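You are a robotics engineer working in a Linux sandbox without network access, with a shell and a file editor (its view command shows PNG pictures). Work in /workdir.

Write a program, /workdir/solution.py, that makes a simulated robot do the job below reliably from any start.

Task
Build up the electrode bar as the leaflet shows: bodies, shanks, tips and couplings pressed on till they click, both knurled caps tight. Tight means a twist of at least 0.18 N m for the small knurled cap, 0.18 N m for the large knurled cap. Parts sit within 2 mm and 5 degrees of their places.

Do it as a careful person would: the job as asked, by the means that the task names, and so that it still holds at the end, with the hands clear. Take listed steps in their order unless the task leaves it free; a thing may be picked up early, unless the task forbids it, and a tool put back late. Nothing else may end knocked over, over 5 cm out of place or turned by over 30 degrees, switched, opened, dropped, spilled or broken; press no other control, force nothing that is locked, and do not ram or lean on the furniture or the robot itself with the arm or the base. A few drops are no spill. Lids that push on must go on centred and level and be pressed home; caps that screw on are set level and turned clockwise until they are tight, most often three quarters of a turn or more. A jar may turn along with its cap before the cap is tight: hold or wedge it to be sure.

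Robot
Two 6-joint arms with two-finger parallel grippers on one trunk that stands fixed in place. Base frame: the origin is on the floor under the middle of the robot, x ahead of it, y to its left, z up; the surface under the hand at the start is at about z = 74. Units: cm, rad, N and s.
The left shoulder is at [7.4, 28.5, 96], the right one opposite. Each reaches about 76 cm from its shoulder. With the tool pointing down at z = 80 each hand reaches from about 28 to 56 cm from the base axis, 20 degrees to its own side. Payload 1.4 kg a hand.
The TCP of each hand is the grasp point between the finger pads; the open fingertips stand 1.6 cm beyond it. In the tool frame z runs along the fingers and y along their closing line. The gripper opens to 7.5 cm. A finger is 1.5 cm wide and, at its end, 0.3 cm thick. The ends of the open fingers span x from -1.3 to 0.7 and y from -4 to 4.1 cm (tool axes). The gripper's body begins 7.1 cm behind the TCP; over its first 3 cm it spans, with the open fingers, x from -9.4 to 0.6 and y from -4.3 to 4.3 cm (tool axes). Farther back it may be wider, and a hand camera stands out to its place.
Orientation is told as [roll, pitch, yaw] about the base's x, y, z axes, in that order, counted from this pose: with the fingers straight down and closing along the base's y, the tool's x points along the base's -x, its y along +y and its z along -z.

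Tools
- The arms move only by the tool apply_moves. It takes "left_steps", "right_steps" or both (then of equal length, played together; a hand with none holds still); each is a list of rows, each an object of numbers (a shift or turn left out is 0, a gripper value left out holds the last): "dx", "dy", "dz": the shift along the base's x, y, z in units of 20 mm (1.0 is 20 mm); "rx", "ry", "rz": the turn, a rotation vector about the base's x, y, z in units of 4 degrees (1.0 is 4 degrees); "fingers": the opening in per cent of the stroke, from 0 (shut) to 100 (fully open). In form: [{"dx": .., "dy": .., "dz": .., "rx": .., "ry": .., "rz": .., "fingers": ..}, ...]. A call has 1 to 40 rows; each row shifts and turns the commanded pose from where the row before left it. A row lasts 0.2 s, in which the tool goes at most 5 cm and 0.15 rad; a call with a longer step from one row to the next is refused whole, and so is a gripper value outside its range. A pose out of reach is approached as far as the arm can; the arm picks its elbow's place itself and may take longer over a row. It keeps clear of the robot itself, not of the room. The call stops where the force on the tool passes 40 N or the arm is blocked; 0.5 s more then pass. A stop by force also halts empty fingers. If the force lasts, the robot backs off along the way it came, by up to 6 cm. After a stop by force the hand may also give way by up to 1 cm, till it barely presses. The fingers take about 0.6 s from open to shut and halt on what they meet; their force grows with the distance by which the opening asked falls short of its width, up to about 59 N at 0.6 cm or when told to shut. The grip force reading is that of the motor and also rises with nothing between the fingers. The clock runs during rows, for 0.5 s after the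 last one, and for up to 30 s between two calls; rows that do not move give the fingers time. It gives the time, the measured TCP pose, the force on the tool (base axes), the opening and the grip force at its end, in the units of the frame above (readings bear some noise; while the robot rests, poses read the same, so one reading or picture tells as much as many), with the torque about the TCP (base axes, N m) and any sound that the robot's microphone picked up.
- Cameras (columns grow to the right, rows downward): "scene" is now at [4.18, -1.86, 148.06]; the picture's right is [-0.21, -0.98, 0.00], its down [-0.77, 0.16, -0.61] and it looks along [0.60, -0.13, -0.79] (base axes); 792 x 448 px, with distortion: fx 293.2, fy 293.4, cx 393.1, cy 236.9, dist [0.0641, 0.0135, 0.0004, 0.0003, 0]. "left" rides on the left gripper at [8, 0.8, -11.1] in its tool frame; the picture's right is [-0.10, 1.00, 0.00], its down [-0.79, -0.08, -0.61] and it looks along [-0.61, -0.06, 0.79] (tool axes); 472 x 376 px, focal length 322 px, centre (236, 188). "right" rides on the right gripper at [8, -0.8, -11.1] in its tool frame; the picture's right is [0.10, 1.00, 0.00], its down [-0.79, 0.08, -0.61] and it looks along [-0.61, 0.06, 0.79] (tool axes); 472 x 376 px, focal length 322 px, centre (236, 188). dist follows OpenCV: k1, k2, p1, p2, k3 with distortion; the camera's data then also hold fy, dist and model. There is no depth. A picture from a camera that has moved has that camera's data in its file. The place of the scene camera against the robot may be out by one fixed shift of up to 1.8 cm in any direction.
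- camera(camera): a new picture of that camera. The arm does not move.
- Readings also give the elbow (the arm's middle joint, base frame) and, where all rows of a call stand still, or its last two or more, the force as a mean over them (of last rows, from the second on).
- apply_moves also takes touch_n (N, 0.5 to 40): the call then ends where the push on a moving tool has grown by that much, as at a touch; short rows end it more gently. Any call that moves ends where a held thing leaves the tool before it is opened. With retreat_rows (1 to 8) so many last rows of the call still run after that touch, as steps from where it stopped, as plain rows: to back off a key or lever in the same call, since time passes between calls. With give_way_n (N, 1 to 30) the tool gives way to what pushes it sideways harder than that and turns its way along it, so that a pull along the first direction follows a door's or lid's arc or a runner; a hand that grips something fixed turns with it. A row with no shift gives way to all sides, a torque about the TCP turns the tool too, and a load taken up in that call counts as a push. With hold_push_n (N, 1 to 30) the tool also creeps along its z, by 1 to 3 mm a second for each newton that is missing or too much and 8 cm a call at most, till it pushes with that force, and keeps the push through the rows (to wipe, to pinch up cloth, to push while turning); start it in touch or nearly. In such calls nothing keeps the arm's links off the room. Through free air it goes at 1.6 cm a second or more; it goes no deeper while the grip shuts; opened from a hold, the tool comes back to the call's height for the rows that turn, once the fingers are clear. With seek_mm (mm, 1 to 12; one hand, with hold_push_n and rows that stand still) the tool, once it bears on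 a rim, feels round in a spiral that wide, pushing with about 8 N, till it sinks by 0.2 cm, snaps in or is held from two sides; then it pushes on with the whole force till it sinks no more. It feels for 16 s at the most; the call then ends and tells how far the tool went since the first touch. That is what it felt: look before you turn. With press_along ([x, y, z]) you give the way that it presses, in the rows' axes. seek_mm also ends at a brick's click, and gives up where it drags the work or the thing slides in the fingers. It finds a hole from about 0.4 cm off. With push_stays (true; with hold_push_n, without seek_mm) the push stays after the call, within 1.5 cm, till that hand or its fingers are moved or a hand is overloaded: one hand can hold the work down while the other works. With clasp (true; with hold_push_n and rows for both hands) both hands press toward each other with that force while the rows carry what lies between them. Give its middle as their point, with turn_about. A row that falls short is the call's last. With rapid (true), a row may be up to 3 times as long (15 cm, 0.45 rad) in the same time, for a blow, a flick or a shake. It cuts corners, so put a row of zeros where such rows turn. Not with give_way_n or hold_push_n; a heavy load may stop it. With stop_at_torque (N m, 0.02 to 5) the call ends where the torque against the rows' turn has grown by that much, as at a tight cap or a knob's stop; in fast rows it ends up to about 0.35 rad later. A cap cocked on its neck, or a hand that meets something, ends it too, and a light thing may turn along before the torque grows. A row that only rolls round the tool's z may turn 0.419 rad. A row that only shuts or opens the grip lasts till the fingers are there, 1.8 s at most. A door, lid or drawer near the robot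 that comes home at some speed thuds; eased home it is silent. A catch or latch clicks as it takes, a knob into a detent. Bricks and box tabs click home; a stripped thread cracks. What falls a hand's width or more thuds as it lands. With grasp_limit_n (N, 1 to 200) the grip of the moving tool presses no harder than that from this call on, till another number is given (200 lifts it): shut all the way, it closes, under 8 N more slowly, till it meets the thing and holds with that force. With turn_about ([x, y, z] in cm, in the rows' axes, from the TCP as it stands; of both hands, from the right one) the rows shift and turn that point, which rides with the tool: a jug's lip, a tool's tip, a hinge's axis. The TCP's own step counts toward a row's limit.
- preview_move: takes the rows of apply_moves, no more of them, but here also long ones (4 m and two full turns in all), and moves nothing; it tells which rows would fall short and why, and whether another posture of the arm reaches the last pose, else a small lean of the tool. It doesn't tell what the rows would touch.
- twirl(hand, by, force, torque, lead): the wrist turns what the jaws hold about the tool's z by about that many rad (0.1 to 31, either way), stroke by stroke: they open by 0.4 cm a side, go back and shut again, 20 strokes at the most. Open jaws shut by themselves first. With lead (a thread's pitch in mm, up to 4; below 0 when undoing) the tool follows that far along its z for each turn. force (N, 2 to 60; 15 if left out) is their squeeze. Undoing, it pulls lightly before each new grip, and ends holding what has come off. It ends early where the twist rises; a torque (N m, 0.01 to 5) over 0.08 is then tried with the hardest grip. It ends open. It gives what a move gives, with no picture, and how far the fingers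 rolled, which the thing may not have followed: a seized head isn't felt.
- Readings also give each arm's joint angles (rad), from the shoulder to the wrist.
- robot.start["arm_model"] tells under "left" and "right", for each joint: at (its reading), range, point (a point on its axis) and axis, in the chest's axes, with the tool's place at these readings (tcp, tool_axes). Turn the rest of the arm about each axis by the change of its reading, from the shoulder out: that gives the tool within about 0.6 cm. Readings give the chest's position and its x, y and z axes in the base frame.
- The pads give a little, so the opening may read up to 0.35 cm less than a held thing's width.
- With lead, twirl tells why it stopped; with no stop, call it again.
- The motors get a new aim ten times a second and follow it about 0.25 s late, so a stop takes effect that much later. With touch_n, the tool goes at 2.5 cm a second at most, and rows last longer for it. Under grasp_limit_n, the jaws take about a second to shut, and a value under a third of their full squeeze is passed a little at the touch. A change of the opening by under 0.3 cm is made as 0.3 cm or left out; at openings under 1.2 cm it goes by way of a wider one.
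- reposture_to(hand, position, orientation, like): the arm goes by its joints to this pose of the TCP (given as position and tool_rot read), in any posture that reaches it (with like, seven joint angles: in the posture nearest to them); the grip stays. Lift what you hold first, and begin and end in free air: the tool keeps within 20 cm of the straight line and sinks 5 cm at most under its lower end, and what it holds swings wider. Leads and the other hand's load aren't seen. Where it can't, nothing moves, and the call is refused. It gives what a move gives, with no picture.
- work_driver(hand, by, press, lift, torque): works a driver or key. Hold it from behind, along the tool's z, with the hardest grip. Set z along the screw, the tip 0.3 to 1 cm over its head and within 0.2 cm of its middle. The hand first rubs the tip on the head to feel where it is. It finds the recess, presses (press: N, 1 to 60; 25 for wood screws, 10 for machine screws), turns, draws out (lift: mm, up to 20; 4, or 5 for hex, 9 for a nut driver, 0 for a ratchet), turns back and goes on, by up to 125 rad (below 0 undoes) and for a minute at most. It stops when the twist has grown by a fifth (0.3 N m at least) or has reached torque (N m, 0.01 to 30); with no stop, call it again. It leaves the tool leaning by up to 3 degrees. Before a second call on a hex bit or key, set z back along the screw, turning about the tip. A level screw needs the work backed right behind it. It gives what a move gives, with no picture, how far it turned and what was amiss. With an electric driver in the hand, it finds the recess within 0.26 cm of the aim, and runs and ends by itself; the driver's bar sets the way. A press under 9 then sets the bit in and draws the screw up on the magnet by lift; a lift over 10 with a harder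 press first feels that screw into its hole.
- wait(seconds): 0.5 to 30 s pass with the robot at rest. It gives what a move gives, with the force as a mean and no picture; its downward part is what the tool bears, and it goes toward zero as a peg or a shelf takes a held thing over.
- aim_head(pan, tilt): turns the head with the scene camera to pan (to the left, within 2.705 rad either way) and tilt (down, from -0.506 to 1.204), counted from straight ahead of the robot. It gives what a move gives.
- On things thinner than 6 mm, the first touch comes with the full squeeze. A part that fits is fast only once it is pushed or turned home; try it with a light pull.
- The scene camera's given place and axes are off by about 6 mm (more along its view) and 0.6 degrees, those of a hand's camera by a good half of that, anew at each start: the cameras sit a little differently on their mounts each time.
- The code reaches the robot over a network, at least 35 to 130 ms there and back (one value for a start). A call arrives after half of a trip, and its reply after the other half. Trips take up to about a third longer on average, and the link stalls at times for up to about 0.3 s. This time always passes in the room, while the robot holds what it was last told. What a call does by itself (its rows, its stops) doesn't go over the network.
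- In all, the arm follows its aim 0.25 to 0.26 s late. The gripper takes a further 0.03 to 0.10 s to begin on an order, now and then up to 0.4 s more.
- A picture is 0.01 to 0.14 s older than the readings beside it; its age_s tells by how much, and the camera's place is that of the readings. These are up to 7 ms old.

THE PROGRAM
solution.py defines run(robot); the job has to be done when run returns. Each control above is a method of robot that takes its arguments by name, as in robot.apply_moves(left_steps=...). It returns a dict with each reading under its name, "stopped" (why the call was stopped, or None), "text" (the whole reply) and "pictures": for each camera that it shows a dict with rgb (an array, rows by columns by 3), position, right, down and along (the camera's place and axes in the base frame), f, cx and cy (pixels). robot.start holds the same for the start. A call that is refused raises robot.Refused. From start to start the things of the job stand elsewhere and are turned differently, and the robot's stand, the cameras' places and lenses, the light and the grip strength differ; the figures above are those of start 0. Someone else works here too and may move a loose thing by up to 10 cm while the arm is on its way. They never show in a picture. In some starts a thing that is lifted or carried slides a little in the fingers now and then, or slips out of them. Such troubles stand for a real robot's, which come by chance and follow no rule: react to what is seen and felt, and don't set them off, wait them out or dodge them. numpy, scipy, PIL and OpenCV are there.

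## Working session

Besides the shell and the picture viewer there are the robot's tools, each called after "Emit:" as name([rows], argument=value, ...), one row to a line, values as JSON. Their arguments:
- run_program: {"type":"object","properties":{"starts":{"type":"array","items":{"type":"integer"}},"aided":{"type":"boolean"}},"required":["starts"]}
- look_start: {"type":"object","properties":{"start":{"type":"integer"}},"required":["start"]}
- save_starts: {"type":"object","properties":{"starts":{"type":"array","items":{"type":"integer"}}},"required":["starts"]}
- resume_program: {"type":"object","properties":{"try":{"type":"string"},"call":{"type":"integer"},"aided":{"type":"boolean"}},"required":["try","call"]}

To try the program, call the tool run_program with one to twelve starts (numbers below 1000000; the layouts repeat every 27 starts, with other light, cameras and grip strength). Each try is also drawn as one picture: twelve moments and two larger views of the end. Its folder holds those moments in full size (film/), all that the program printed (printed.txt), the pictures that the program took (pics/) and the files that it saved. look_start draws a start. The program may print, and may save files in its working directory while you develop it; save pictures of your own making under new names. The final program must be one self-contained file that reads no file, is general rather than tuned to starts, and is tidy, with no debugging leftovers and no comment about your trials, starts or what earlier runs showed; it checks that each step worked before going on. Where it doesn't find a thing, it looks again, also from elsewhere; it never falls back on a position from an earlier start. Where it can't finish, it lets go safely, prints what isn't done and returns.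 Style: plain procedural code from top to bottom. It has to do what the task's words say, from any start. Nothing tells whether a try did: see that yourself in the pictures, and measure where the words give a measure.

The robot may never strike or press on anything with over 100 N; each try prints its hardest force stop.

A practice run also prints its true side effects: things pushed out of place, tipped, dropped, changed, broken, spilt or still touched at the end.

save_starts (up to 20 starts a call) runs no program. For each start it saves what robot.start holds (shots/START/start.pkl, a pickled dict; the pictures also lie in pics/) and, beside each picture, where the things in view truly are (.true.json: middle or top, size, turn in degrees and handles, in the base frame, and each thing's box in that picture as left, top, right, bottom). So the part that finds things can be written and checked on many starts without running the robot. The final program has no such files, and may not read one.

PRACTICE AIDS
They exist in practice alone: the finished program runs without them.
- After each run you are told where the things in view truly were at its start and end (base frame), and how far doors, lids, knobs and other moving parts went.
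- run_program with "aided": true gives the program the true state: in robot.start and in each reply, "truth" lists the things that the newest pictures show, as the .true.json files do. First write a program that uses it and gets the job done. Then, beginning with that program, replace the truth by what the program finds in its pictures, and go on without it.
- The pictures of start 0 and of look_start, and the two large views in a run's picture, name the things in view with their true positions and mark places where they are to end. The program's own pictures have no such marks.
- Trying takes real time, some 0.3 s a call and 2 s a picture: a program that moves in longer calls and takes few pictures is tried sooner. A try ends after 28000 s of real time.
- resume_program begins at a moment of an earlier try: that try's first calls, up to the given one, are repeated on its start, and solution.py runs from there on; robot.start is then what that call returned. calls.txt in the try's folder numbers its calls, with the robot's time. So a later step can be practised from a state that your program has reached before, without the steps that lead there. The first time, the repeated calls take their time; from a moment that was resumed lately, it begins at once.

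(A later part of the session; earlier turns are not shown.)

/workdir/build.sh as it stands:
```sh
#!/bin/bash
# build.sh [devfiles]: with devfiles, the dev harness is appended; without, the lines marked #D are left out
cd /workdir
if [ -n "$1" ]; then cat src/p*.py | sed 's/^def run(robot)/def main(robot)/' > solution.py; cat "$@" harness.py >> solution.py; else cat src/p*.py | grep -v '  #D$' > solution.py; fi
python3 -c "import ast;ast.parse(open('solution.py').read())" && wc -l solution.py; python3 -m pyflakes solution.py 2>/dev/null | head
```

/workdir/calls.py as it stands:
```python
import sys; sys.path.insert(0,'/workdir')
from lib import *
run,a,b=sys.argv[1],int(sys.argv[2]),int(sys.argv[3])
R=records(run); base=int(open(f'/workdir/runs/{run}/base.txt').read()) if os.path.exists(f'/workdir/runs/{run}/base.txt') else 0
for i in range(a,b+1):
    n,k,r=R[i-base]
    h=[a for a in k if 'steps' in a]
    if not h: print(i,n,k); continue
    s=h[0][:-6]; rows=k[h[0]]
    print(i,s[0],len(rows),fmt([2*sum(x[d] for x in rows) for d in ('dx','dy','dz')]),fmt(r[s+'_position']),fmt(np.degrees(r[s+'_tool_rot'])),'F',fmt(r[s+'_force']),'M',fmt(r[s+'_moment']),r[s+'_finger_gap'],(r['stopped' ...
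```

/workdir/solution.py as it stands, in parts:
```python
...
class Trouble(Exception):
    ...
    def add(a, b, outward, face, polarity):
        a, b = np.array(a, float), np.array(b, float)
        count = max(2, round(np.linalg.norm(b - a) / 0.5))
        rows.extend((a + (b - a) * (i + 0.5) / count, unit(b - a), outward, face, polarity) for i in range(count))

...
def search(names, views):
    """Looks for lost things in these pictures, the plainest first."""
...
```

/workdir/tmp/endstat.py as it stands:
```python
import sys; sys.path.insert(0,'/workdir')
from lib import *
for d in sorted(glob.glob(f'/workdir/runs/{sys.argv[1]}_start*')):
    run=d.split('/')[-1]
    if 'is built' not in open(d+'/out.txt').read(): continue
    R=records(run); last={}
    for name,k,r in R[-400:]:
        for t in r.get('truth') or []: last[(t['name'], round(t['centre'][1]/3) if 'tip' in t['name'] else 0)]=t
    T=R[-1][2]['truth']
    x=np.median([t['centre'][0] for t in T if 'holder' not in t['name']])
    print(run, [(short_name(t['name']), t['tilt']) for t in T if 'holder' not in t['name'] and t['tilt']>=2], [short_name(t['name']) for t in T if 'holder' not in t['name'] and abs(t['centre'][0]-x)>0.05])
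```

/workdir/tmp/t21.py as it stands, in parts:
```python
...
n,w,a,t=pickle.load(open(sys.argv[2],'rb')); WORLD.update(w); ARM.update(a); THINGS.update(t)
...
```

```bash
cd /workdir; grep TROUBLE runs/057_start*/out.txt | cut -c10-150; grep -h "is built\|Not done" runs/057_start*/out.txt | sort | uniq -c; python3 tmp/endstat.py 057 | tail -14 | cut -c1-170; grep -B3 "stopped in row.*\(force\|blocked\)" runs/057_start*/out.txt | cut -c10-170 | grep "stopped\|press\|peck" | head -30
```

```text
start324/out.txt:  TROUBLE stopped in row 5 (right hand): the held thing left the tool; the commanded pose is now the measured one 100
start324/out.txt:  TROUBLE the small body has slipped out 102
start325/out.txt:  TROUBLE the short tube has slipped out 659
start326/out.txt:  TROUBLE stopped in row 5 (right hand): the held thing left the tool; the commanded pose is now the measured one 88
start327/out.txt:  TROUBLE stopped in row 6 (left hand): the held thing left the tool; the commanded pose is now the measured one 620
start328/out.txt:  TROUBLE the left hand has no clear way 895
start331/out.txt:  TROUBLE the first tip isn't between the fingers 872
start334/out.txt:  TROUBLE the short shank isn't between the fingers 732
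     12 The electrode bar is built.
057_start324 [] []
057_start325 [] []
057_start326 [('tip', 2)] []
057_start327 [] []
057_start328 [('tip', 3)] []
057_start329 [] []
057_start330 [('tip', 2)] []
057_start331 [] []
057_start332 [] []
057_start333 [] []
057_start334 [] []
057_start335 [] []
start324/out.txt-  press 10 (1.20 -0.20 8.80) (-0.03 0.13 0.04) moved (-0.09 -0.01 -0.22)
start324/out.txt-  press 15 (-2.90 -0.60 11.8) (-0.05 0.05 0.01) moved (-0.12 -0.02 -0.40)
start324/out.txt-  press 19 (-0.50 -0.80 15.4) (0.02 0.12 0.06) moved (-0.16 -0.04 -0.52)
start324/out.txt:   !! #1042 t=1773.8 apply_moves {} ['heard: snap', 'stopped in row 4 (right hand): the force on the tool passed its limit at 40 N (the readings
start327/out.txt-  press 10 (2.70 -2.00 9.50) (0.10 0.00 -0.01) moved (0.04 -0.04 -0.27)
start327/out.txt-  press 15 (-4.50 3.20 12.1) (0.23 -0.20 -0.01) moved (0.13 -0.02 -0.50)
start327/out.txt:   !! #708 t=1198.9 apply_moves {} ['stopped in row 6 (left hand): the force on the tool passed its limit at 40 N (the readings are from after t
start327/out.txt:   !! #710 t=1201.4 apply_moves {} ['stopped in row 4 (left hand): the force on the tool passed its limit at 40 N (the readings are from after t
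start335/out.txt-  press 15 (-0.60 -0.20 11.2) (-0.03 0.16 0.05) moved (-0.15 -0.03 -0.44)
start335/out.txt-  press 19 (1.20 0.50 15.4) (-0.06 0.24 0.06) moved (-0.17 -0.04 -0.58)
start335/out.txt-  press 23 (-1.50 0.40 19.1) (-0.10 0.22 0.02) moved (-0.18 -0.04 -0.73)
start335/out.txt:   !! #1005 t=1684.5 apply_moves {} ['heard: snap', 'stopped in row 3 (right hand): the force on the tool passed its limit at 40 N (the readings
```

```bash
cd /workdir && grep -B9 -A12 "#708 t=" runs/057_start327/out.txt | cut -c1-200; python3 calls.py 057_start327 704 712 | cut -c1-170; echo; grep -B5 -A4 "no clear way" runs/057_start328/out.txt | cut -c1-150; echo; grep -B2 -A2 "TROUBLE" runs/057_start331/out.txt runs/057_start334/out.txt | cut -c10-150
```

```text
  peck 1.6 (0.09 0.04) from (-0.01 0.04 2.02) to (0.01 0.04 0.36) F (-0.80 0.40 -1.40)
  in (0.02 -0.02 0.20) F (-0.30 -0.20 1.10)
  left T[0.10 -0.29 -0.14 t0/0]
  over (0.58 0.54 0.83 0.65 0.71 0.39 0.38 0.33) 0.77 (-0.28 0.13 -0.01) T[0.10 -0.29 -0.14 t0/0] #701
  #705 shut 2.14 err (-0.13 0.12 -0.22) 0.6deg gap 2.11
  lever 1.0 reach 52.9
  press 10 (2.70 -2.00 9.50) (0.10 0.00 -0.01) moved (0.04 -0.04 -0.27)
   !! #707 t=1197.3 apply_moves {} ['heard: snap']
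  press 15 (-4.50 3.20 12.1) (0.23 -0.20 -0.01) moved (0.13 -0.02 -0.50)
   !! #708 t=1198.9 apply_moves {} ['stopped in row 6 (left hand): the force on the tool passed its limit at 40 N (the readings are from after the stop); the commanded pose is now the measured one']
   !! #710 t=1201.4 apply_moves {} ['stopped in row 4 (left hand): the force on the tool passed its limit at 40 N (the readings are from after the stop); the commanded pose is now the measured one']
  left T[0.10 -0.29 -0.04 t0/0]
== short shank t 1201.4
  resync l 0 (0.12 0.36 0.84) (0.72 -0.41 -0.11) bend 87 712
  examine (32.5 -14.9 75.1) fit 1.00 seen 1.00 lead 0.35 T[0.11 -0.39 -0.02 t90/90] #717
  plan 4.5 r s90 l2.7 c0.2 yaw63 -> r s90 l2.7 c0.2 yaw-120 (42.0 -39.0 75.1)
  take 1.00 0.98 (-0.06 0.07 0.08) T[0.05 -0.32 0.06 t91/90] #721
  #725 shut 2.14 err (-0.14 0.06 -0.14) 0.2deg gap 2.15
  held 0.91 (-0.00 0.00 -0.01) 0.4deg T[-0.06 -0.23 0.07 t91/90] #727 
  plan 4.2 r sinf l0.0 c0.0 yaw63 -> r sinf l0.0 c0.1 yaw-120 (42.0 -39.0 75.1)
  held 0.93 (0.00 0.00 -0.02) 0.3deg T[0.24 -0.49 0.16 t90/90] #731 
  #736 down err (-0.11 0.07 0.17) 0.3deg gap 2.15
704 l 5 (-0.15 -0.28 -2.08) (47.9 -3.05 82.7) (-5.10 -13.7 -38.4) F (-0.20 0.20 1.40) M (0.02 -0.02 -0.02) 3.5 
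705 l 1 (0.00 0.00 0.00) (47.8 -2.95 82.6) (-5.27 -13.6 -38.3) F (-26.4 19.5 -0.30) M (-0.02 -0.16 0.01) 2.11 
706 l 10 (-1.03 1.06 -3.57) (47.8 -3.08 82.3) (-5.04 -13.3 -38.4) F (2.70 -2.00 9.50) M (0.10 0.00 -0.01) 2.11 
707 l 7 (-0.71 0.55 -1.89) (47.9 -3.04 82.0) (-4.81 -13.3 -38.7) F (-4.50 3.20 12.1) M (0.23 -0.20 -0.01) 2.11 
708 l 7 (1.71 -1.33 5.01) (47.8 -2.86 82.3) (-4.47 -13.4 -38.7) F (10.7 -9.40 -0.50) M (0.15 -0.15 0.01) 2.11 stopped in row 6 (left hand): 
709 l 1 (0.00 0.00 0.00) (47.9 -2.99 81.9) (-4.47 -13.3 -38.8) F (8.50 -6.00 0.20) M (0.09 0.10 -0.01) 3.3 
710 l 4 (0.02 0.45 3.56) (47.4 -2.33 83.1) (-4.53 -12.0 -38.8) F (-1.00 0.60 -0.60) M (-0.04 -0.03 0.01) 3.3 stopped in row 4 (left hand): 
711 camera {'camera': 'left'}
712 l 22 (-27.2 52.2 17.0) (20.5 50.3 100.8) (-0.80 -6.59 29.6) F (1.70 1.60 1.20) M (0.01 0.00 0.00) 3.3 

  plan 11.8 l snan l2.0 c4.8 yaw-2 -> l s0 l3.5 cinf yaw0 
  take 0.87 0.79 (0.07 0.25 0.01) T[0.06 0.11 -0.10 t90/90] #888
  #893 shut 3.90 err (0.05 -0.05 0.01) 0.1deg gap 2.71
  held 0.17 (0.01 0.02 -0.01) -0.4deg T[-0.44 -0.25 -0.28 t89/89] #895 
  plan 5.0 l sinf l0.0 c1.3 yaw-2 -> l sinf l0.0 c0.0 yaw-30 (36.0 12.0 75.0)
  TROUBLE the left hand has no clear way 895
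  held 0.19 (0.02 0.02 -0.01) -0.2deg T[-0.43 -0.22 -0.25 t89/89] #897 
  plan 5.1 l sinf l0.0 c0.2 yaw-1 -> l sinf l0.0 c0.1 yaw30 (36.0 12.0 75.0)
  held 0.24 (-0.14 -0.01 -0.11) -0.0deg T[-0.04 -0.36 -0.26 t90/90] #901 
  #904 down err (-0.03 0.06 -0.36) 0.4deg gap 2.69

start331/out.txt-  plan 0.6 l s20 l1.5 c0.1 yaw60 -> l s20 l1.5 c0.5 yaw-1 
start331/out.txt-  take 0.00 0.00 (0.00 0.00 0.00) T[-0.53 9.14 0.02 t0/0] #872
start331/out.txt:  TROUBLE the first tip isn't between the fingers 872
start331/out.txt-  review lost first tip T[-0.53 9.14 0.02 t0/0] #876
start331/out.txt-  examine (37.9 9.54 75.1) fit 0.00 seen 1.00 lead 1.00 T[-0.53 9.14 0.02 t0/0] #876

start334/out.txt-  plan 7.3 l s112 l2.2 c2.1 yaw-10 -> l s112 l2.2 c0.6 yaw-90 (42.0 21.0 75.1)
start334/out.txt-  take 0.00 0.25 (0.01 0.04 0.00) T[-0.07 0.13 0.00 t99/99] #732
start334/out.txt:  TROUBLE the short shank isn't between the fingers 732
start334/out.txt-  examine (54.3 3.65 75.4) fit 0.98 seen 1.00 lead 0.31 T[-0.03 0.15 -0.00 t99/99] #736
start334/out.txt-  examine (54.2 3.65 75.5) fit 0.92 seen 1.00 lead 0.29 T[-0.09 0.15 0.09 t100/99] #739
```

```bash
cd /workdir && rm -rf src_057 && cp -r src src_057 && ./build.sh && cp solution.py tmp/clean_058.py && python3 - <<'EOF'
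import ast,re,builtins,symtable
src=open('solution.py').read(); tree=ast.parse(src)
print('lines',src.count('\n'),'longest',max(map(len,src.split('\n'))))
print('dev words',set(re.findall(r'\b(fmt|show|snap|save|off_truth|described|truth|report|final|pickle|open|#D)\(',src)), '#D' in src)
top=symtable.symtable(src,'s','exec'); defined={s.get_name() for s in top.get_symbols() if s.is_assigned() or s.is_imported() or s.is_namespace()}
used=set()
def walk(t):
    for s in t.get_symbols():
        if s.is_referenced() and (t is top or s.is_global()): used.add(s.get_name())
        if t.get_type()=='function' and s.is_local() and s.is_assigned() and not s.is_referenced() and s.get_name()!='_' and not any(s.get_name() in [x.get_name() for x in c.get_symbols()] for c in t.get_children()): print('unused local',t.get_name(),s.get_name())
    for c in t.get_children(): walk(c)
walk(top)
print('undefined',used-defined-set(dir(builtins))); print('unused',defined-used)
print([l.strip()[:90] for l in src.split('\n') if 'print(' in l])
print([l.strip()[:120] for l in src.split('\n') if re.search(r'(#|""").*\b(start \d|run \d|trial|earlier run|tried|layout|debug)',l,re.I)])
EOF
sed -n 1,22p solution.py
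```

```text
2435 solution.py
lines 2435 longest 130
dev words set() False
unused local follow extra
unused local arm_mask pos
unused local arm_mask rot
unused local arm_mask cube
unused local turned_shape ring
unused local block_shape height
unused local pieces_of floor
unused local bar_pieces pos
unused local bar_pieces rot
unused local outline beyond
unused local on_each_level foot
unused local add_guesses fallen
unused local search colour
unused local hand_point_table margin
unused local free_places rests
unused local plan rise
unused local plan dip
unused local play_of shift
unused local play_of tilt
unused local over_seat mask
unused local over_seat prior
unused local over_seat sunk
unused local screw axis
undefined set()
unused {'run'}
["print('Stopped:', trouble)", 'print(f"The {hand} hand isn\'t parked:", trouble)', "print('Not done: ' + ', '.join(undone) if undone else 'The electrode bar is built.')"]
['"""Sees a part through to its place. What goes wrong is tried again in another way, but not for ever."""']
"""Builds up the electrode bar: bodies, bushes, pins, caps, tubes, shanks, tips and couplings.

Lengths are in cm and angles in rad. A pose is a pair (position, rotation matrix) in the base frame.
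"""
from contextlib import suppress
from itertools import product

import cv2
import numpy as np
from scipy.spatial import ConvexHull
from scipy.spatial.transform import Rotation

# ---------------------------------------------------------------------------------------------- the robot

SIDE = {'left': 1.0, 'right': -1.0}
OTHER = {'left': 'right', 'right': 'left'}
UP = np.array([0.0, 0.0, 1.0])
TOOL_DOWN = np.diag([-1.0, 1.0, -1.0])
JOINT_LOW = np.array([-2.583, -1.535, 0.035, -1.535, 0.035, -2.059])
JOINT_HIGH = np.array([3.019, 2.059, 3.054, 1.535, 3.106, 2.059])
JOINT_PLAY = np.radians([0.13, 0.0, 0.0, 0.0, 0.06, 0.04])
JOINT_LAG = np.radians([0.14, 0.42, 0.25, 0.15, 0.28, 0.22])
```

Emit:
run_program(starts=[336,337,338,339,340,341,342,343,344,345,346,347])

```text
start 336: the program ran to its end; ended at 1781 s after 1118 calls; force stops 1, the hardest at 40 N; side effects: none; picture: runs/058_start336/film.png
truly, at the start (base frame, cm): long water tube middle [47.9, 25.6, 78.5], turned -128.0 degrees; small insulating bush middle [33.6, -5.3, 75.4], turned 1.0 degrees; small ceramic pin middle [61.6, -17.0, 76.1], turned 63.0 degrees; large insulating bush middle [57.2, 6.5, 75.4], turned -163.0 degrees; large ceramic pin middle [56.7, -16.8, 76.1], turned 77.0 degrees; long copper shank middle [34.3, 24.2, 75.1], turned -95.0 degrees; domed welding tip middle [49.2, 35.9, 75.1], turned -170.0 degrees; short copper shank middle [65.5, 26.0, 75.1], turned -87.0 degrees; domed welding tip middle [35.9, 4.1, 75.1], turned -96.0 degrees; small electrode body middle [39.0, -24.0, 75.3], turned 12.0 degrees; small knurled cap middle [33.5, -17.8, 75.4], turned -146.0 degrees; large electrode body middle [31.8, -26.4, 75.7], turned 42.0 degrees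; large knurled cap middle [57.3, -7.4, 75.4], turned -114.0 degrees; blue water coupling middle [41.9, -0.8, 75.1], turned -140.0 degrees; red water coupling middle [37.7, -9.4, 75.0], turned -21.0 degrees; black shank holder middle [51.0, 19.7, 75.4], turned -128.0 degrees
truly, at the end (base frame, cm): long copper shank middle [48.0, 3.2, 80.4], turned 149.0 degrees; domed welding tip middle [48.0, -15.2, 82.3], turned -161.0 degrees; short copper shank middle [48.0, -15.2, 79.4], turned -150.0 degrees; domed welding tip middle [48.0, 3.2, 84.4], turned -151.0 degrees; small electrode body middle [48.0, -2.8, 78.8], turned 81.0 degrees; small knurled cap middle [48.0, -2.8, 81.7], turned -136.0 degrees; large electrode body middle [48.0, -9.2, 78.8], turned 165.0 degrees; large knurled cap middle [48.0, -9.2, 81.7], turned -163.0 degrees; blue water coupling middle [48.0, 7.8, 79.2], turned 145.0 degrees; red water coupling middle [48.0, -19.8, 79.2], turned -99.0 degrees; white stem holder middle [54.0, -34.0, 75.3], turned -90.0 degrees
The electrode bar is built.

start 337: the program ran to its end; ended at 1677 s after 933 calls; force stops 0; side effects: none; picture: runs/058_start337/film.png
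truly, at the start (base frame, cm): long water tube middle [45.0, 29.8, 78.5], turned -90.0 degrees; small insulating bush middle [46.6, 17.7, 75.4], turned -102.0 degrees; small ceramic pin middle [57.5, -10.0, 76.1], turned 170.0 degrees; large insulating bush middle [32.6, 10.2, 75.4], turned -113.0 degrees; large ceramic pin middle [38.5, -31.3, 76.1], turned 152.0 degrees; long copper shank middle [31.3, 20.3, 75.1], turned -93.0 degrees; domed welding tip middle [39.1, -4.9, 75.1], turned 124.0 degrees; short copper shank middle [39.1, 13.8, 75.1], turned 35.0 degrees; domed welding tip middle [62.8, 17.5, 75.1], turned 35.0 degrees; small electrode body middle [62.1, -8.8, 75.3], turned -10.0 degrees; small knurled cap middle [60.8, -2.2, 75.4], turned -66.0 degrees; large electrode body middle [60.2, -19.4, 75.7], turned -47.0 degrees; large knurled cap middle [37.2, -18.5, 75.4], turned 69.0 degrees; blue water coupling middle [47.8, 34.9, 75.0], turned -180.0 degrees; red water coupling middle [39.6, 5.0, 75.0], turned -21.0 degrees; black shank holder middle [51.0, 27.0, 75.4], turned -90.0 degrees
truly, at the end (base frame, cm): small ceramic pin middle [48.0, 2.1, 82.5], turned 46.0 degrees; large ceramic pin middle [48.0, -4.2, 82.5], turned -175.0 degrees; long copper shank middle [48.0, 8.2, 80.4], turned 161.0 degrees; domed welding tip middle [48.0, -10.2, 82.3], turned 163.0 degrees; short copper shank middle [48.0, -10.2, 79.4], turned -89.0 degrees; domed welding tip middle [48.0, 8.2, 84.3], turned 101.0 degrees; small electrode body middle [48.0, 2.2, 78.8], turned -119.0 degrees; small knurled cap middle [48.0, 2.2, 81.7], turned -66.0 degrees; large electrode body middle [48.0, -4.2, 78.8], turned 162.0 degrees; large knurled cap middle [48.0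, -4.2, 81.7], turned 170.0 degrees; blue water coupling middle [48.0, 12.7, 79.2], turned 37.0 degrees; red water coupling middle [48.0, -14.8, 79.2], turned -91.0 degrees; black shank holder middle [51.0, 27.0, 75.4], turned -90.0 degrees
The electrode bar is built.

start 338: the program ran to its end; ended at 1768 s after 996 calls; force stops 0; side effects: none; picture: runs/058_start338/film.png
truly, at the start (base frame, cm): long water tube middle [50.0, 19.8, 78.5], turned -90.0 degrees; short water tube middle [56.0, 19.8, 77.5], turned -90.0 degrees; small insulating bush middle [50.3, -31.6, 75.4], turned 37.0 degrees; small ceramic pin middle [49.8, -17.7, 76.9], turned -77.0 degrees; large insulating bush middle [54.4, 8.9, 75.4], turned -119.0 degrees; large ceramic pin middle [42.1, -32.3, 76.1], turned 36.0 degrees; long copper shank middle [64.2, 28.2, 75.1], turned -48.0 degrees; domed welding tip middle [41.9, -3.0, 75.1], turned -156.0 degrees; short copper shank middle [44.8, 12.7, 75.1], turned 88.0 degrees; domed welding tip middle [40.0, 12.9, 75.1], turned -74.0 degrees; small electrode body middle [48.8, -39.8, 75.3], turned 164.0 degrees; small knurled cap middle [37.4, -39.3, 75.4], turned 32.0 degrees; large electrode body middle [65.2, -12.6, 75.7], turned -159.0 degrees; large knurled cap middle [41.6, -15.6, 75.4], turned -171.0 degrees; blue water coupling middle [47.1, -7.3, 75.1], turned -127.0 degrees; red water coupling middle [61.4, 5.2, 75.0], turned 63.0 degrees
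truly, at the end (base frame, cm): long copper shank middle [53.0, -1.8, 80.4], turned 166.0 degrees; domed welding tip middle [53.0, -1.8, 84.4], turned -154.0 degrees; short copper shank middle [53.0, -20.2, 79.4], turned -98.0 degrees; domed welding tip middle [53.0, -20.3, 82.4], turned 156.0 degrees; small electrode body middle [53.0, -7.8, 78.8], turned 103.0 degrees; small knurled cap middle [53.0, -7.8, 81.7], turned -174.0 degrees; large electrode body middle [53.0, -14.2, 78.8], turned 166.0 degrees; large knurled cap middle [53.0, -14.2, 81.7], turned -32.0 degrees; blue water coupling middle [53.0, 2.8, 79.2], turned 139.0 degrees; red water coupling middle [53.0, -24.8, 79.2], turned -98.0 degrees
The electrode bar is built.

start 339: the program ran to its end; ended at 1851 s after 1164 calls; force stops 1, the hardest at 40 N; side effects: none; picture: runs/058_start339/film.png
truly, at the start (base frame, cm): long water tube middle [50.6, 27.9, 78.5], turned -90.0 degrees; short water tube middle [56.6, 27.9, 77.5], turned -90.0 degrees; small insulating bush middle [44.2, -2.2, 75.4], turned -28.0 degrees; small ceramic pin middle [60.4, -13.8, 76.1], turned -108.0 degrees; large insulating bush middle [43.0, -37.1, 75.4], turned -163.0 degrees; large ceramic pin middle [67.1, -5.1, 76.1], turned 26.0 degrees; long copper shank middle [61.8, 6.7, 75.1], turned -22.0 degrees; domed welding tip middle [48.7, 35.4, 75.1], turned -162.0 degrees; short copper shank middle [66.5, 15.8, 75.1], turned -29.0 degrees; domed welding tip middle [54.7, 35.5, 75.1], turned 42.0 degrees; small electrode body middle [42.3, -18.4, 75.3], turned -64.0 degrees; small knurled cap middle [40.6, -8.6, 75.4], turned -94.0 degrees; large electrode body middle [49.3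, -25.8, 75.7], turned 142.0 degrees; blue water coupling middle [39.3, 24.6, 75.0], turned -134.0 degrees; red water coupling middle [35.6, 10.0, 75.0], turned 16.0 degrees; white stem holder middle [59.0, -29.0, 75.3], turned -90.0 degrees
truly, at the end (base frame, cm): large ceramic pin middle [53.0, -4.2, 82.5], turned 5.0 degrees; long copper shank middle [53.0, 8.2, 80.4], turned 116.0 degrees; domed welding tip middle [53.0, -10.2, 82.4], turned 79.0 degrees; short copper shank middle [53.0, -10.2, 79.4], turned -67.0 degrees; domed welding tip middle [53.0, 8.2, 84.3], turned 43.0 degrees; small electrode body middle [53.0, 2.2, 78.8], turned 90.0 degrees; small knurled cap middle [53.0, 2.2, 81.7], turned 162.0 degrees; large electrode body middle [53.0, -4.2, 78.8], turned -170.0 degrees; large knurled cap middle [53.0, -4.2, 81.7], turned -62.0 degrees; blue water coupling middle [53.0, 12.7, 79.3], turned 119.0 degrees; red water coupling middle [53.0, -14.8, 79.2], turned -56.0 degrees
The electrode bar is built.

start 340: the program ran to its end; ended at 1625 s after 974 calls; force stops 0; side effects: none; picture: runs/058_start340/film.png
truly, at the start (base frame, cm): long water tube middle [45.8, 9.4, 78.5], turned -89.0 degrees; short water tube middle [51.8, 9.5, 77.5], turned -89.0 degrees; small insulating bush middle [36.9, -43.2, 75.4], turned 126.0 degrees; small ceramic pin middle [40.3, -46.1, 76.1], turned 165.0 degrees; large insulating bush middle [30.7, -11.7, 75.4], turned 159.0 degrees; large ceramic pin middle [58.5, -33.2, 76.1], turned 131.0 degrees; long copper shank middle [59.3, -10.6, 75.1], turned 133.0 degrees; domed welding tip middle [35.5, 2.7, 75.1], turned 135.0 degrees; short copper shank middle [48.5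, -2.2, 75.1], turned 10.0 degrees; domed welding tip middle [57.4, -22.2, 75.1], turned -16.0 degrees; small electrode body middle [42.5, -41.3, 75.3], turned 34.0 degrees; small knurled cap middle [35.9, -9.7, 75.4], turned 76.0 degrees; large electrode body middle [35.8, -26.6, 75.7], turned 100.0 degrees; large knurled cap middle [43.9, -65.9, 75.4], turned 139.0 degrees; blue water coupling middle [66.5, 3.8, 75.0], turned -175.0 degrees; red water coupling middle [55.5, 16.4, 75.0], turned -121.0 degrees
truly, at the end (base frame, cm): large ceramic pin middle [48.0, -24.2, 82.5], turned -27.0 degrees; long copper shank middle [48.0, -11.8, 80.4], turned 125.0 degrees; domed welding tip middle [48.0, -30.2, 82.3], turned 88.0 degrees; short copper shank middle [48.0, -30.2, 79.4], turned -131.0 degrees; domed welding tip middle [48.0, -11.8, 84.3], turned -165.0 degrees; small electrode body middle [48.0, -17.8, 78.8], turned 88.0 degrees; small knurled cap middle [48.0, -17.8, 81.7], turned 110.0 degrees; large electrode body middle [48.0, -24.2, 78.8], turned -36.0 degrees; large knurled cap middle [48.0, -24.2, 81.7], turned -88.0 degrees; blue water coupling middle [48.0, -7.2, 79.2], turned 153.0 degrees; red water coupling middle [48.0, -34.8, 79.2], turned -153.0 degrees; white stem holder middle [54.0, -49.0, 75.3], turned -90.0 degrees
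The electrode bar is built.

start 341: the program ran to its end; ended at 1626 s after 959 calls; force stops 1, the hardest at 40 N; side effects: none; picture: runs/058_start341/film.png
truly, at the start (base frame, cm): long water tube middle [48.4, 27.9, 78.5], turned -91.0 degrees; small insulating bush middle [56.2, 3.7, 75.4], turned 105.0 degrees; small ceramic pin middle [36.7, -19.3, 76.1], turned 176.0 degrees; large insulating bush middle [31.9, -22.5, 75.4], turned 119.0 degrees; large ceramic pin middle [35.0, -32.8, 76.1], turned -125.0 degrees; long copper shank middle [55.9, -6.8, 75.1], turned -35.0 degrees; domed welding tip middle [60.9, -4.9, 75.1], turned -72.0 degrees; short copper shank middle [39.5, -5.2, 75.1], turned -160.0 degrees; domed welding tip middle [59.8, -15.5, 75.1], turned 163.0 degrees; small electrode body middle [36.1, -6.1, 75.3], turned -50.0 degrees; small knurled cap middle [34.4, -14.5, 75.4], turned -172.0 degrees; large electrode body middle [40.2, -34.6, 75.7], turned -91.0 degrees; large knurled cap middle [45.7, -19.3, 75.4], turned 117.0 degrees; blue water coupling middle [31.8, 18.2, 75.0], turned 90.0 degrees; red water coupling middle [61.3, 9.4, 75.0], turned -147.0 degrees; white stem holder middle [54.0, -29.0, 75.3], turned -90.0 degrees
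truly, at the end (base frame, cm): large ceramic pin middle [48.0, -4.2, 82.5], turned 36.0 degrees; long copper shank middle [48.0, 8.2, 80.4], turned 54.0 degrees; domed welding tip middle [48.0, 8.2, 84.3], turned -80.0 degrees; short copper shank middle [48.0, -10.2, 79.4], turned 45.0 degrees; domed welding tip middle [48.0, -10.2, 82.3], turned 146.0 degrees; small electrode body middle [48.0, 2.2, 78.8], turned 116.0 degrees; small knurled cap middle [48.0, 2.2, 81.7], turned -52.0 degrees; large electrode body middle [48.0, -4.2, 78.8], turned 180.0 degrees; large knurled cap middle [48.0, -4.2, 81.7], turned -46.0 degrees; blue water coupling middle [48.0, 12.8, 79.2], turned 91.0 degrees; red water coupling middle [48.0, -14.8, 79.3], turned 35.0 degrees
The electrode bar is built.

start 342: the program ran to its end; ended at 1648 s after 929 calls; force stops 0; side effects: none; picture: runs/058_start342/film.png
truly, at the start (base frame, cm): long water tube middle [41.2, 33.9, 78.5], turned -69.0 degrees; short water tube middle [46.8, 36.0, 77.5], turned -69.0 degrees; small insulating bush middle [34.4, -7.8, 75.4], turned 37.0 degrees; small ceramic pin middle [54.2, -32.2, 76.1], turned -5.0 degrees; large insulating bush middle [39.2, -5.0, 75.4], turned -136.0 degrees; large ceramic pin middle [36.4, -21.5, 76.1], turned 140.0 degrees; long copper shank middle [56.3, 15.4, 75.1], turned -90.0 degrees; domed welding tip middle [38.5, 8.6, 75.1], turned 42.0 degrees; short copper shank middle [37.4, 30.6, 75.1], turned 88.0 degrees; domed welding tip middle [32.7, 20.4, 75.1], turned -68.0 degrees; small electrode body middle [42.3, 1.9, 75.5], turned 116.0 degrees; small knurled cap middle [60.1, -3.0, 75.4], turned 118.0 degrees; large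 electrode body middle [44.0, -25.2, 75.7], turned -168.0 degrees; large knurled cap middle [62.4, 4.3, 75.4], turned -180.0 degrees; blue water coupling middle [52.1, 22.4, 75.0], turned -23.0 degrees; red water coupling middle [57.8, 30.5, 75.0], turned -47.0 degrees
truly, at the end (base frame, cm): large ceramic pin middle [48.0, 0.8, 82.5], turned 121.0 degrees; long copper shank middle [48.0, 13.2, 80.4], turned 73.0 degrees; domed welding tip middle [48.0, 13.2, 84.3], turned 152.0 degrees; short copper shank middle [48.0, -5.2, 79.4], turned -151.0 degrees; domed welding tip middle [48.0, -5.2, 82.3], turned -25.0 degrees; small electrode body middle [48.0, 7.2, 78.8], turned -130.0 degrees; small knurled cap middle [48.0, 7.2, 81.7], turned 96.0 degrees; large electrode body middle [48.0, 0.8, 78.8], turned -135.0 degrees; large knurled cap middle [48.0, 0.8, 81.7], turned -147.0 degrees; blue water coupling middle [48.0, 17.8, 79.2], turned 77.0 degrees; red water coupling middle [48.0, -9.8, 79.2], turned -170.0 degrees; black shank holder middle [47.8, 33.4, 75.4], turned -69.0 degrees
The electrode bar is built.

start 343: the program ran to its end; ended at 1694 s after 964 calls; force stops 1, the hardest at 40 N; side effects: none; picture: runs/058_start343/film.png
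truly, at the start (base frame, cm): long water tube middle [44.4, 34.9, 78.5], turned -99.0 degrees; short water tube middle [50.3, 34.0, 77.5], turned -99.0 degrees; small insulating bush middle [45.3, 18.7, 75.4], turned 132.0 degrees; small ceramic pin middle [41.0, -32.3, 76.1], turned 155.0 degrees; large insulating bush middle [62.6, -7.2, 75.4], turned -160.0 degrees; large ceramic pin middle [62.9, -13.8, 76.1], turned 25.0 degrees; long copper shank middle [56.8, 13.6, 75.1], turned 44.0 degrees; domed welding tip middle [61.0, 8.2, 75.1], turned 110.0 degrees; short copper shank middle [59.5, 36.4, 75.1], turned 123.0 degrees; domed welding tip middle [35.9, 6.0, 75.1], turned -107.0 degrees; small electrode body middle [60.9, 1.9, 75.3], turned 50.0 degrees; small knurled cap middle [33.4, 10.4, 75.4], turned -88.0 degrees; large electrode body middle [54.4, -20.2, 75.7], turned 78.0 degrees; large knurled cap middle [33.0, -16.2, 75.4], turned 126.0 degrees; blue water coupling middle [64.8, 20.1, 75.0], turned 70.0 degrees; red water coupling middle [40.3, 36.9, 75.0], turned -117.0 degrees
truly, at the end (base frame, cm): large ceramic pin middle [48.0, -4.2, 82.5], turned 6.0 degrees; long copper shank middle [48.0, 8.2, 80.4], turned 94.0 degrees; domed welding tip middle [48.0, 8.2, 84.3], turned 176.0 degrees; short copper shank middle [48.0, -10.2, 79.4], turned -56.0 degrees; domed welding tip middle [48.0, -10.2, 82.4], turned -88.0 degrees; small electrode body middle [48.0, 2.2, 78.8], turned 57.0 degrees; small knurled cap middle [48.0, 2.2, 81.7], turned 175.0 degrees; large electrode body middle [48.0, -4.2, 78.8], turned -148.0 degrees; large knurled cap middle [48.0, -4.2, 81.7], turned -120.0 degrees; blue water coupling middle [48.0, 12.8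, 79.2], turned 170.0 degrees; red water coupling middle [48.0, -14.8, 79.2], turned -121.0 degrees; black shank holder middle [49.8, 31.2, 75.4], turned -99.0 degrees
The electrode bar is built.

start 344: the program ran to its end; ended at 1603 s after 933 calls; force stops 0; side effects: none; picture: runs/058_start344/film.png
truly, at the start (base frame, cm): long water tube middle [47.2, 29.8, 78.5], turned -94.0 degrees; small insulating bush middle [34.4, -35.2, 75.4], turned -166.0 degrees; small ceramic pin middle [44.7, -32.9, 76.1], turned 125.0 degrees; large insulating bush middle [58.0, -24.5, 75.4], turned -176.0 degrees; large ceramic pin middle [38.3, -31.8, 76.1], turned 126.0 degrees; long copper shank middle [35.4, 1.4, 75.1], turned -13.0 degrees; domed welding tip middle [40.8, -16.3, 75.1], turned -177.0 degrees; short copper shank middle [38.6, 16.7, 75.1], turned 41.0 degrees; domed welding tip middle [61.9, -4.3, 75.1], turned -126.0 degrees; small knurled cap middle [35.0, -6.9, 75.4], turned -121.0 degrees; large electrode body middle [39.2, -22.5, 75.7], turned -27.0 degrees; large knurled cap middle [50.3, -43.6, 75.4], turned -64.0 degrees; blue water coupling middle [33.2, 13.7, 75.0], turned 50.0 degrees; red water coupling middle [45.7, 13.9, 75.0], turned 107.0 degrees; white stem holder middle [54.0, -34.0, 75.3], turned -90.0 degrees; black shank holder middle [53.0, 26.6, 75.4], turned -94.0 degrees
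truly, at the end (base frame, cm): large ceramic pin middle [48.0, -9.2, 82.5], turned -95.0 degrees; long copper shank middle [48.0, 3.2, 80.4], turned -165.0 degrees; domed welding tip middle [48.0, -15.2, 82.3], turned 67.0 degrees; short copper shank middle [48.0, -15.2, 79.4], turned -97.0 degrees; domed welding tip middle [48.0, 3.2, 84.3], turned -159.0 degrees; small electrode body middle [48.0, -2.8, 78.8], turned 150.0 degrees; small knurled cap middle [48.0, -2.8, 81.7], turned 136.0 degrees; large electrode body middle [48.0, -9.2, 78.8], turned -160.0 degrees; large knurled cap middle [48.0, -9.2, 81.7], turned 150.0 degrees; blue water coupling middle [48.0, 7.8, 79.2], turned 179.0 degrees; red water coupling middle [48.0, -19.8, 79.2], turned -3.0 degrees; white stem holder middle [54.0, -34.0, 75.3], turned -90.0 degrees
The electrode bar is built.

start 345: the program ran to its end; ended at 1615 s after 910 calls; force stops 0; side effects: none; picture: runs/058_start345/film.png
truly, at the start (base frame, cm): long water tube middle [50.0, 24.8, 78.5], turned -90.0 degrees; short water tube middle [56.0, 24.8, 77.5], turned -90.0 degrees; small insulating bush middle [44.6, -13.7, 75.4], turned -98.0 degrees; small ceramic pin middle [63.8, -24.6, 76.1], turned -93.0 degrees; large insulating bush middle [64.5, 13.7, 75.4], turned 118.0 degrees; large ceramic pin middle [55.8, -46.6, 76.1], turned -63.0 degrees; long copper shank middle [66.7, 32.1, 75.1], turned -117.0 degrees; domed welding tip middle [40.3, 6.4, 75.1], turned 128.0 degrees; short copper shank middle [40.4, -5.1, 75.1], turned -155.0 degrees; domed welding tip middle [37.1, 2.0, 75.1], turned 75.0 degrees; small electrode body middle [65.4, -9.8, 75.3], turned 116.0 degrees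; small knurled cap middle [39.7, -37.1, 75.4], turned -77.0 degrees; large electrode body middle [45.1, -6.2, 75.7], turned -172.0 degrees; large knurled cap middle [39.9, -13.5, 75.4], turned -74.0 degrees; blue water coupling middle [48.6, 30.7, 75.0], turned -23.0 degrees; red water coupling middle [64.7, 6.6, 75.0], turned 129.0 degrees
truly, at the end (base frame, cm): small ceramic pin middle [53.0, -2.8, 82.5], turned -113.0 degrees; large ceramic pin middle [53.0, -9.2, 82.5], turned 115.0 degrees; long copper shank middle [53.0, 3.2, 80.4], turned 66.0 degrees; domed welding tip middle [53.0, -15.2, 82.3], turned -60.0 degrees; short copper shank middle [53.0, -15.2, 79.4], turned 35.0 degrees; domed welding tip middle [53.0, 3.2, 84.3], turned 60.0 degrees; small electrode body middle [53.0, -2.8, 78.8], turned 147.0 degrees; small knurled cap middle [53.0, -2.8, 81.7], turned -128.0 degrees; large electrode body middle [53.0, -9.2, 78.8], turned 1.0 degrees; large knurled cap middle [53.0, -9.2, 81.7], turned 41.0 degrees; blue water coupling middle [53.0, 7.8, 79.2], turned 80.0 degrees; red water coupling middle [53.0, -19.8, 79.2], turned -111.0 degrees
The electrode bar is built.

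start 346: the program ran to its end; ended at 1816 s after 1053 calls; force stops 0; side effects: none; picture: runs/058_start346/film.png
truly, at the start (base frame, cm): long water tube middle [43.3, 54.5, 78.5], turned -86.0 degrees; short water tube middle [49.3, 55.0, 77.5], turned -86.0 degrees; small insulating bush middle [61.2, 32.0, 75.4], turned 142.0 degrees; small ceramic pin middle [57.3, -15.8, 76.1], turned -79.0 degrees; large insulating bush middle [59.4, 5.4, 75.4], turned 16.0 degrees; large ceramic pin middle [41.9, 13.0, 76.1], turned 45.0 degrees; long copper shank middle [46.0, 21.1, 75.1], turned -74.0 degrees; domed welding tip middle [40.3, 37.4, 75.1], turned 0.0 degrees; short copper shank middle [61.0, 14.9, 75.1], turned -75.0 degrees; domed welding tip middle [46.4, 7.3, 75.1], turned 3.0 degrees; small electrode body middle [46.8, 28.8, 75.6], turned -141.0 degrees; small knurled cap middle [40.9, -6.4, 75.4], turned -127.0 degrees; large electrode body middle [38.1, 18.5, 75.7], turned 133.0 degrees; large knurled cap middle [48.9, -1.6, 75.4], turned -160.0 degrees; blue water coupling middle [58.7, 44.3, 75.0], turned 40.0 degrees; red water coupling middle [66.6, 23.8, 75.0], turned 169.0 degrees
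truly, at the end (base frame, cm): large ceramic pin middle [53.0, 20.8, 82.5], turned 146.0 degrees; long copper shank middle [53.0, 33.2, 80.4], turned 123.0 degrees; domed welding tip middle [53.0, 14.8, 82.3], turned -12.0 degrees; short copper shank middle [53.0, 14.8, 79.4], turned -158.0 degrees; domed welding tip middle [53.0, 33.2, 84.4], turned -10.0 degrees; small electrode body middle [53.0, 27.2, 78.8], turned 91.0 degrees; small knurled cap middle [53.0, 27.2, 81.7], turned 88.0 degrees; large electrode body middle [53.0, 20.8, 78.8], turned -167.0 degrees; large knurled cap middle [53.0, 20.8, 81.7], turned -135.0 degrees; blue water coupling middle [53.0, 37.8, 79.2], turned -37.0 degrees; red water coupling middle [53.0, 10.2, 79.2], turned -151.0 degrees; black shank holder middle [49.5, 52.2, 75.4], turned -86.0 degrees
The electrode bar is built.

start 347: the program ran to its end; ended at 1845 s after 1064 calls; force stops 2, the hardest at 40 N; side effects: none; picture: runs/058_start347/film.png
truly, at the start (base frame, cm): long water tube middle [44.2, 37.0, 78.5], turned -89.0 degrees; small insulating bush middle [32.4, 30.4, 75.4], turned -87.0 degrees; large insulating bush middle [38.9, -11.6, 75.4], turned -53.0 degrees; large ceramic pin middle [47.8, -9.1, 74.9], turned 1.0 degrees; long copper shank middle [60.6, 19.5, 75.1], turned 63.0 degrees; domed welding tip middle [43.7, 46.7, 75.1], turned 149.0 degrees; domed welding tip middle [37.9, 25.4, 75.1], turned 99.0 degrees; small electrode body middle [35.9, 3.5, 75.3], turned -71.0 degrees; small knurled cap middle [33.5, -12.6, 75.4], turned -168.0 degrees; large electrode body middle [54.0, -6.2, 75.9], turned -69.0 degrees; large knurled cap middle [43.2, -17.9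, 75.4], turned 92.0 degrees; blue water coupling middle [46.2, 26.9, 75.0], turned -25.0 degrees; red water coupling middle [55.6, 17.2, 75.0], turned 149.0 degrees; black shank holder middle [50.2, 34.3, 75.4], turned -89.0 degrees; white stem holder middle [53.4, -16.3, 75.3], turned -83.0 degrees
truly, at the end (base frame, cm): large ceramic pin middle [48.0, 5.8, 82.5], turned -84.0 degrees; long copper shank middle [48.0, 18.2, 80.4], turned 75.0 degrees; domed welding tip middle [48.0, -0.2, 82.3], turned 52.0 degrees; short copper shank middle [48.0, -0.2, 79.4], turned -38.0 degrees; domed welding tip middle [48.0, 18.2, 84.3], turned 98.0 degrees; small electrode body middle [48.0, 12.2, 78.8], turned 68.0 degrees; small knurled cap middle [48.0, 12.2, 81.7], turned -152.0 degrees; large electrode body middle [48.0, 5.8, 78.8], turned -128.0 degrees; large knurled cap middle [48.0, 5.8, 81.7], turned 72.0 degrees; blue water coupling middle [48.0, 22.7, 79.2], turned 65.0 degrees; red water coupling middle [48.0, -4.8, 79.2], turned -115.0 degrees; black shank holder middle [50.2, 34.5, 75.4], turned -91.0 degrees
The electrode bar is built.
```

```bash
cd /workdir; ls runs/058_start336 runs/058_start336/film; ls runs/058_start336/pics | wc -l; sed -n '1,4p;500,503p' runs/058_start336/calls.txt; cut -d' ' -f4- runs/058_start3*/calls.txt | sed 's/[0-9.]\+/N/g' | sort | uniq -c | sort -rn | head; python3 -c "
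from PIL import Image
import glob
for f in sorted(glob.glob('runs/058_start336/film/*'))[-3:]: print(f, Image.open(f).size)
print(Image.open('runs/058_start336/film.png').size)"
```

```text
runs/058_start336:
calls.txt
film
film.png
pics
printed.txt
solution.py

runs/058_start336/film:
00_0s.png
01_42s.png
02_92s.png
03_174s.png
04_273s.png
05_433s.png
06_594s.png
07_786s.png
08_973s.png
09_1197s.png
10_1477s.png
11_1781s.png
308
1 2.6 s apply_moves
2 5.8 s apply_moves
3 7.0 s aim_head
4 7.1 s camera
500 776.8 s apply_moves
501 777.6 s apply_moves
502 777.7 s camera
503 779.4 s apply_moves
  10320 apply_moves
   1665 camera
     12 aim_head
runs/058_start336/film/09_1197s.png (640, 400)
runs/058_start336/film/10_1477s.png (640, 400)
runs/058_start336/film/11_1781s.png (640, 400)
(1280, 1000)
```

View /workdir/runs/058_start347/film.png

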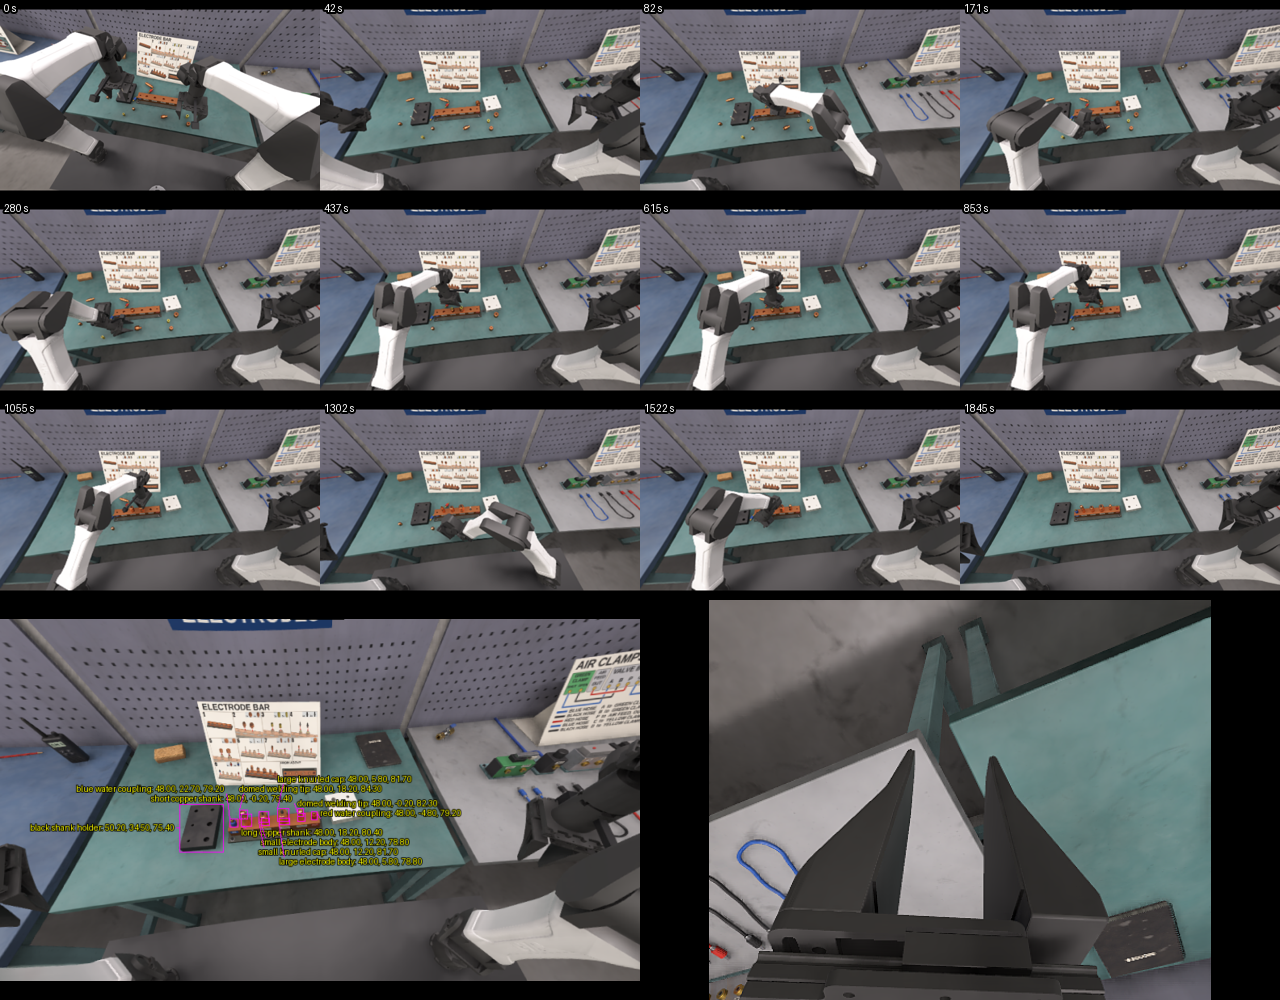

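```bash
cd /workdir && ls runs/058_start336/pics | tail -4 && cat > tmp/ends.py <<'EOF'
import glob,cv2,json,numpy as np,sys
tiles=[];t2=[]
for d in sorted(glob.glob('runs/%s_start*'%sys.argv[1])):
    f=sorted(glob.glob(d+'/film/*'))[-1]; im=cv2.imread(f)
    c=cv2.resize(im[150:310,150:470],None,fx=1.4,fy=1.4,interpolation=cv2.INTER_CUBIC)
    cv2.putText(c,d[-3:],(4,16),0,.6,(0,255,255),2); tiles.append(c)
rows=[np.hstack(tiles[i:i+3]) for i in range(0,12,3)]
cv2.imwrite('tmp/m.png',np.vstack(rows))
EOF
python3 tmp/ends.py 058; cat runs/058_start336/pics/$(ls runs/058_start336/pics | grep json | tail -1) | head -c 500
```

```text
990_left.json
990_left.png
993_left.json
993_left.png
{"position": [46.8, 15.55, 95.38], "right": [0.9867, 0.1575, -0.041], "down": [0.1195, -0.5303, 0.8394], "along": [0.1104, -0.8331, -0.5421], "f": 321.6, "cx": 236.0, "cy": 188.0, "age_s": 0.043}
```

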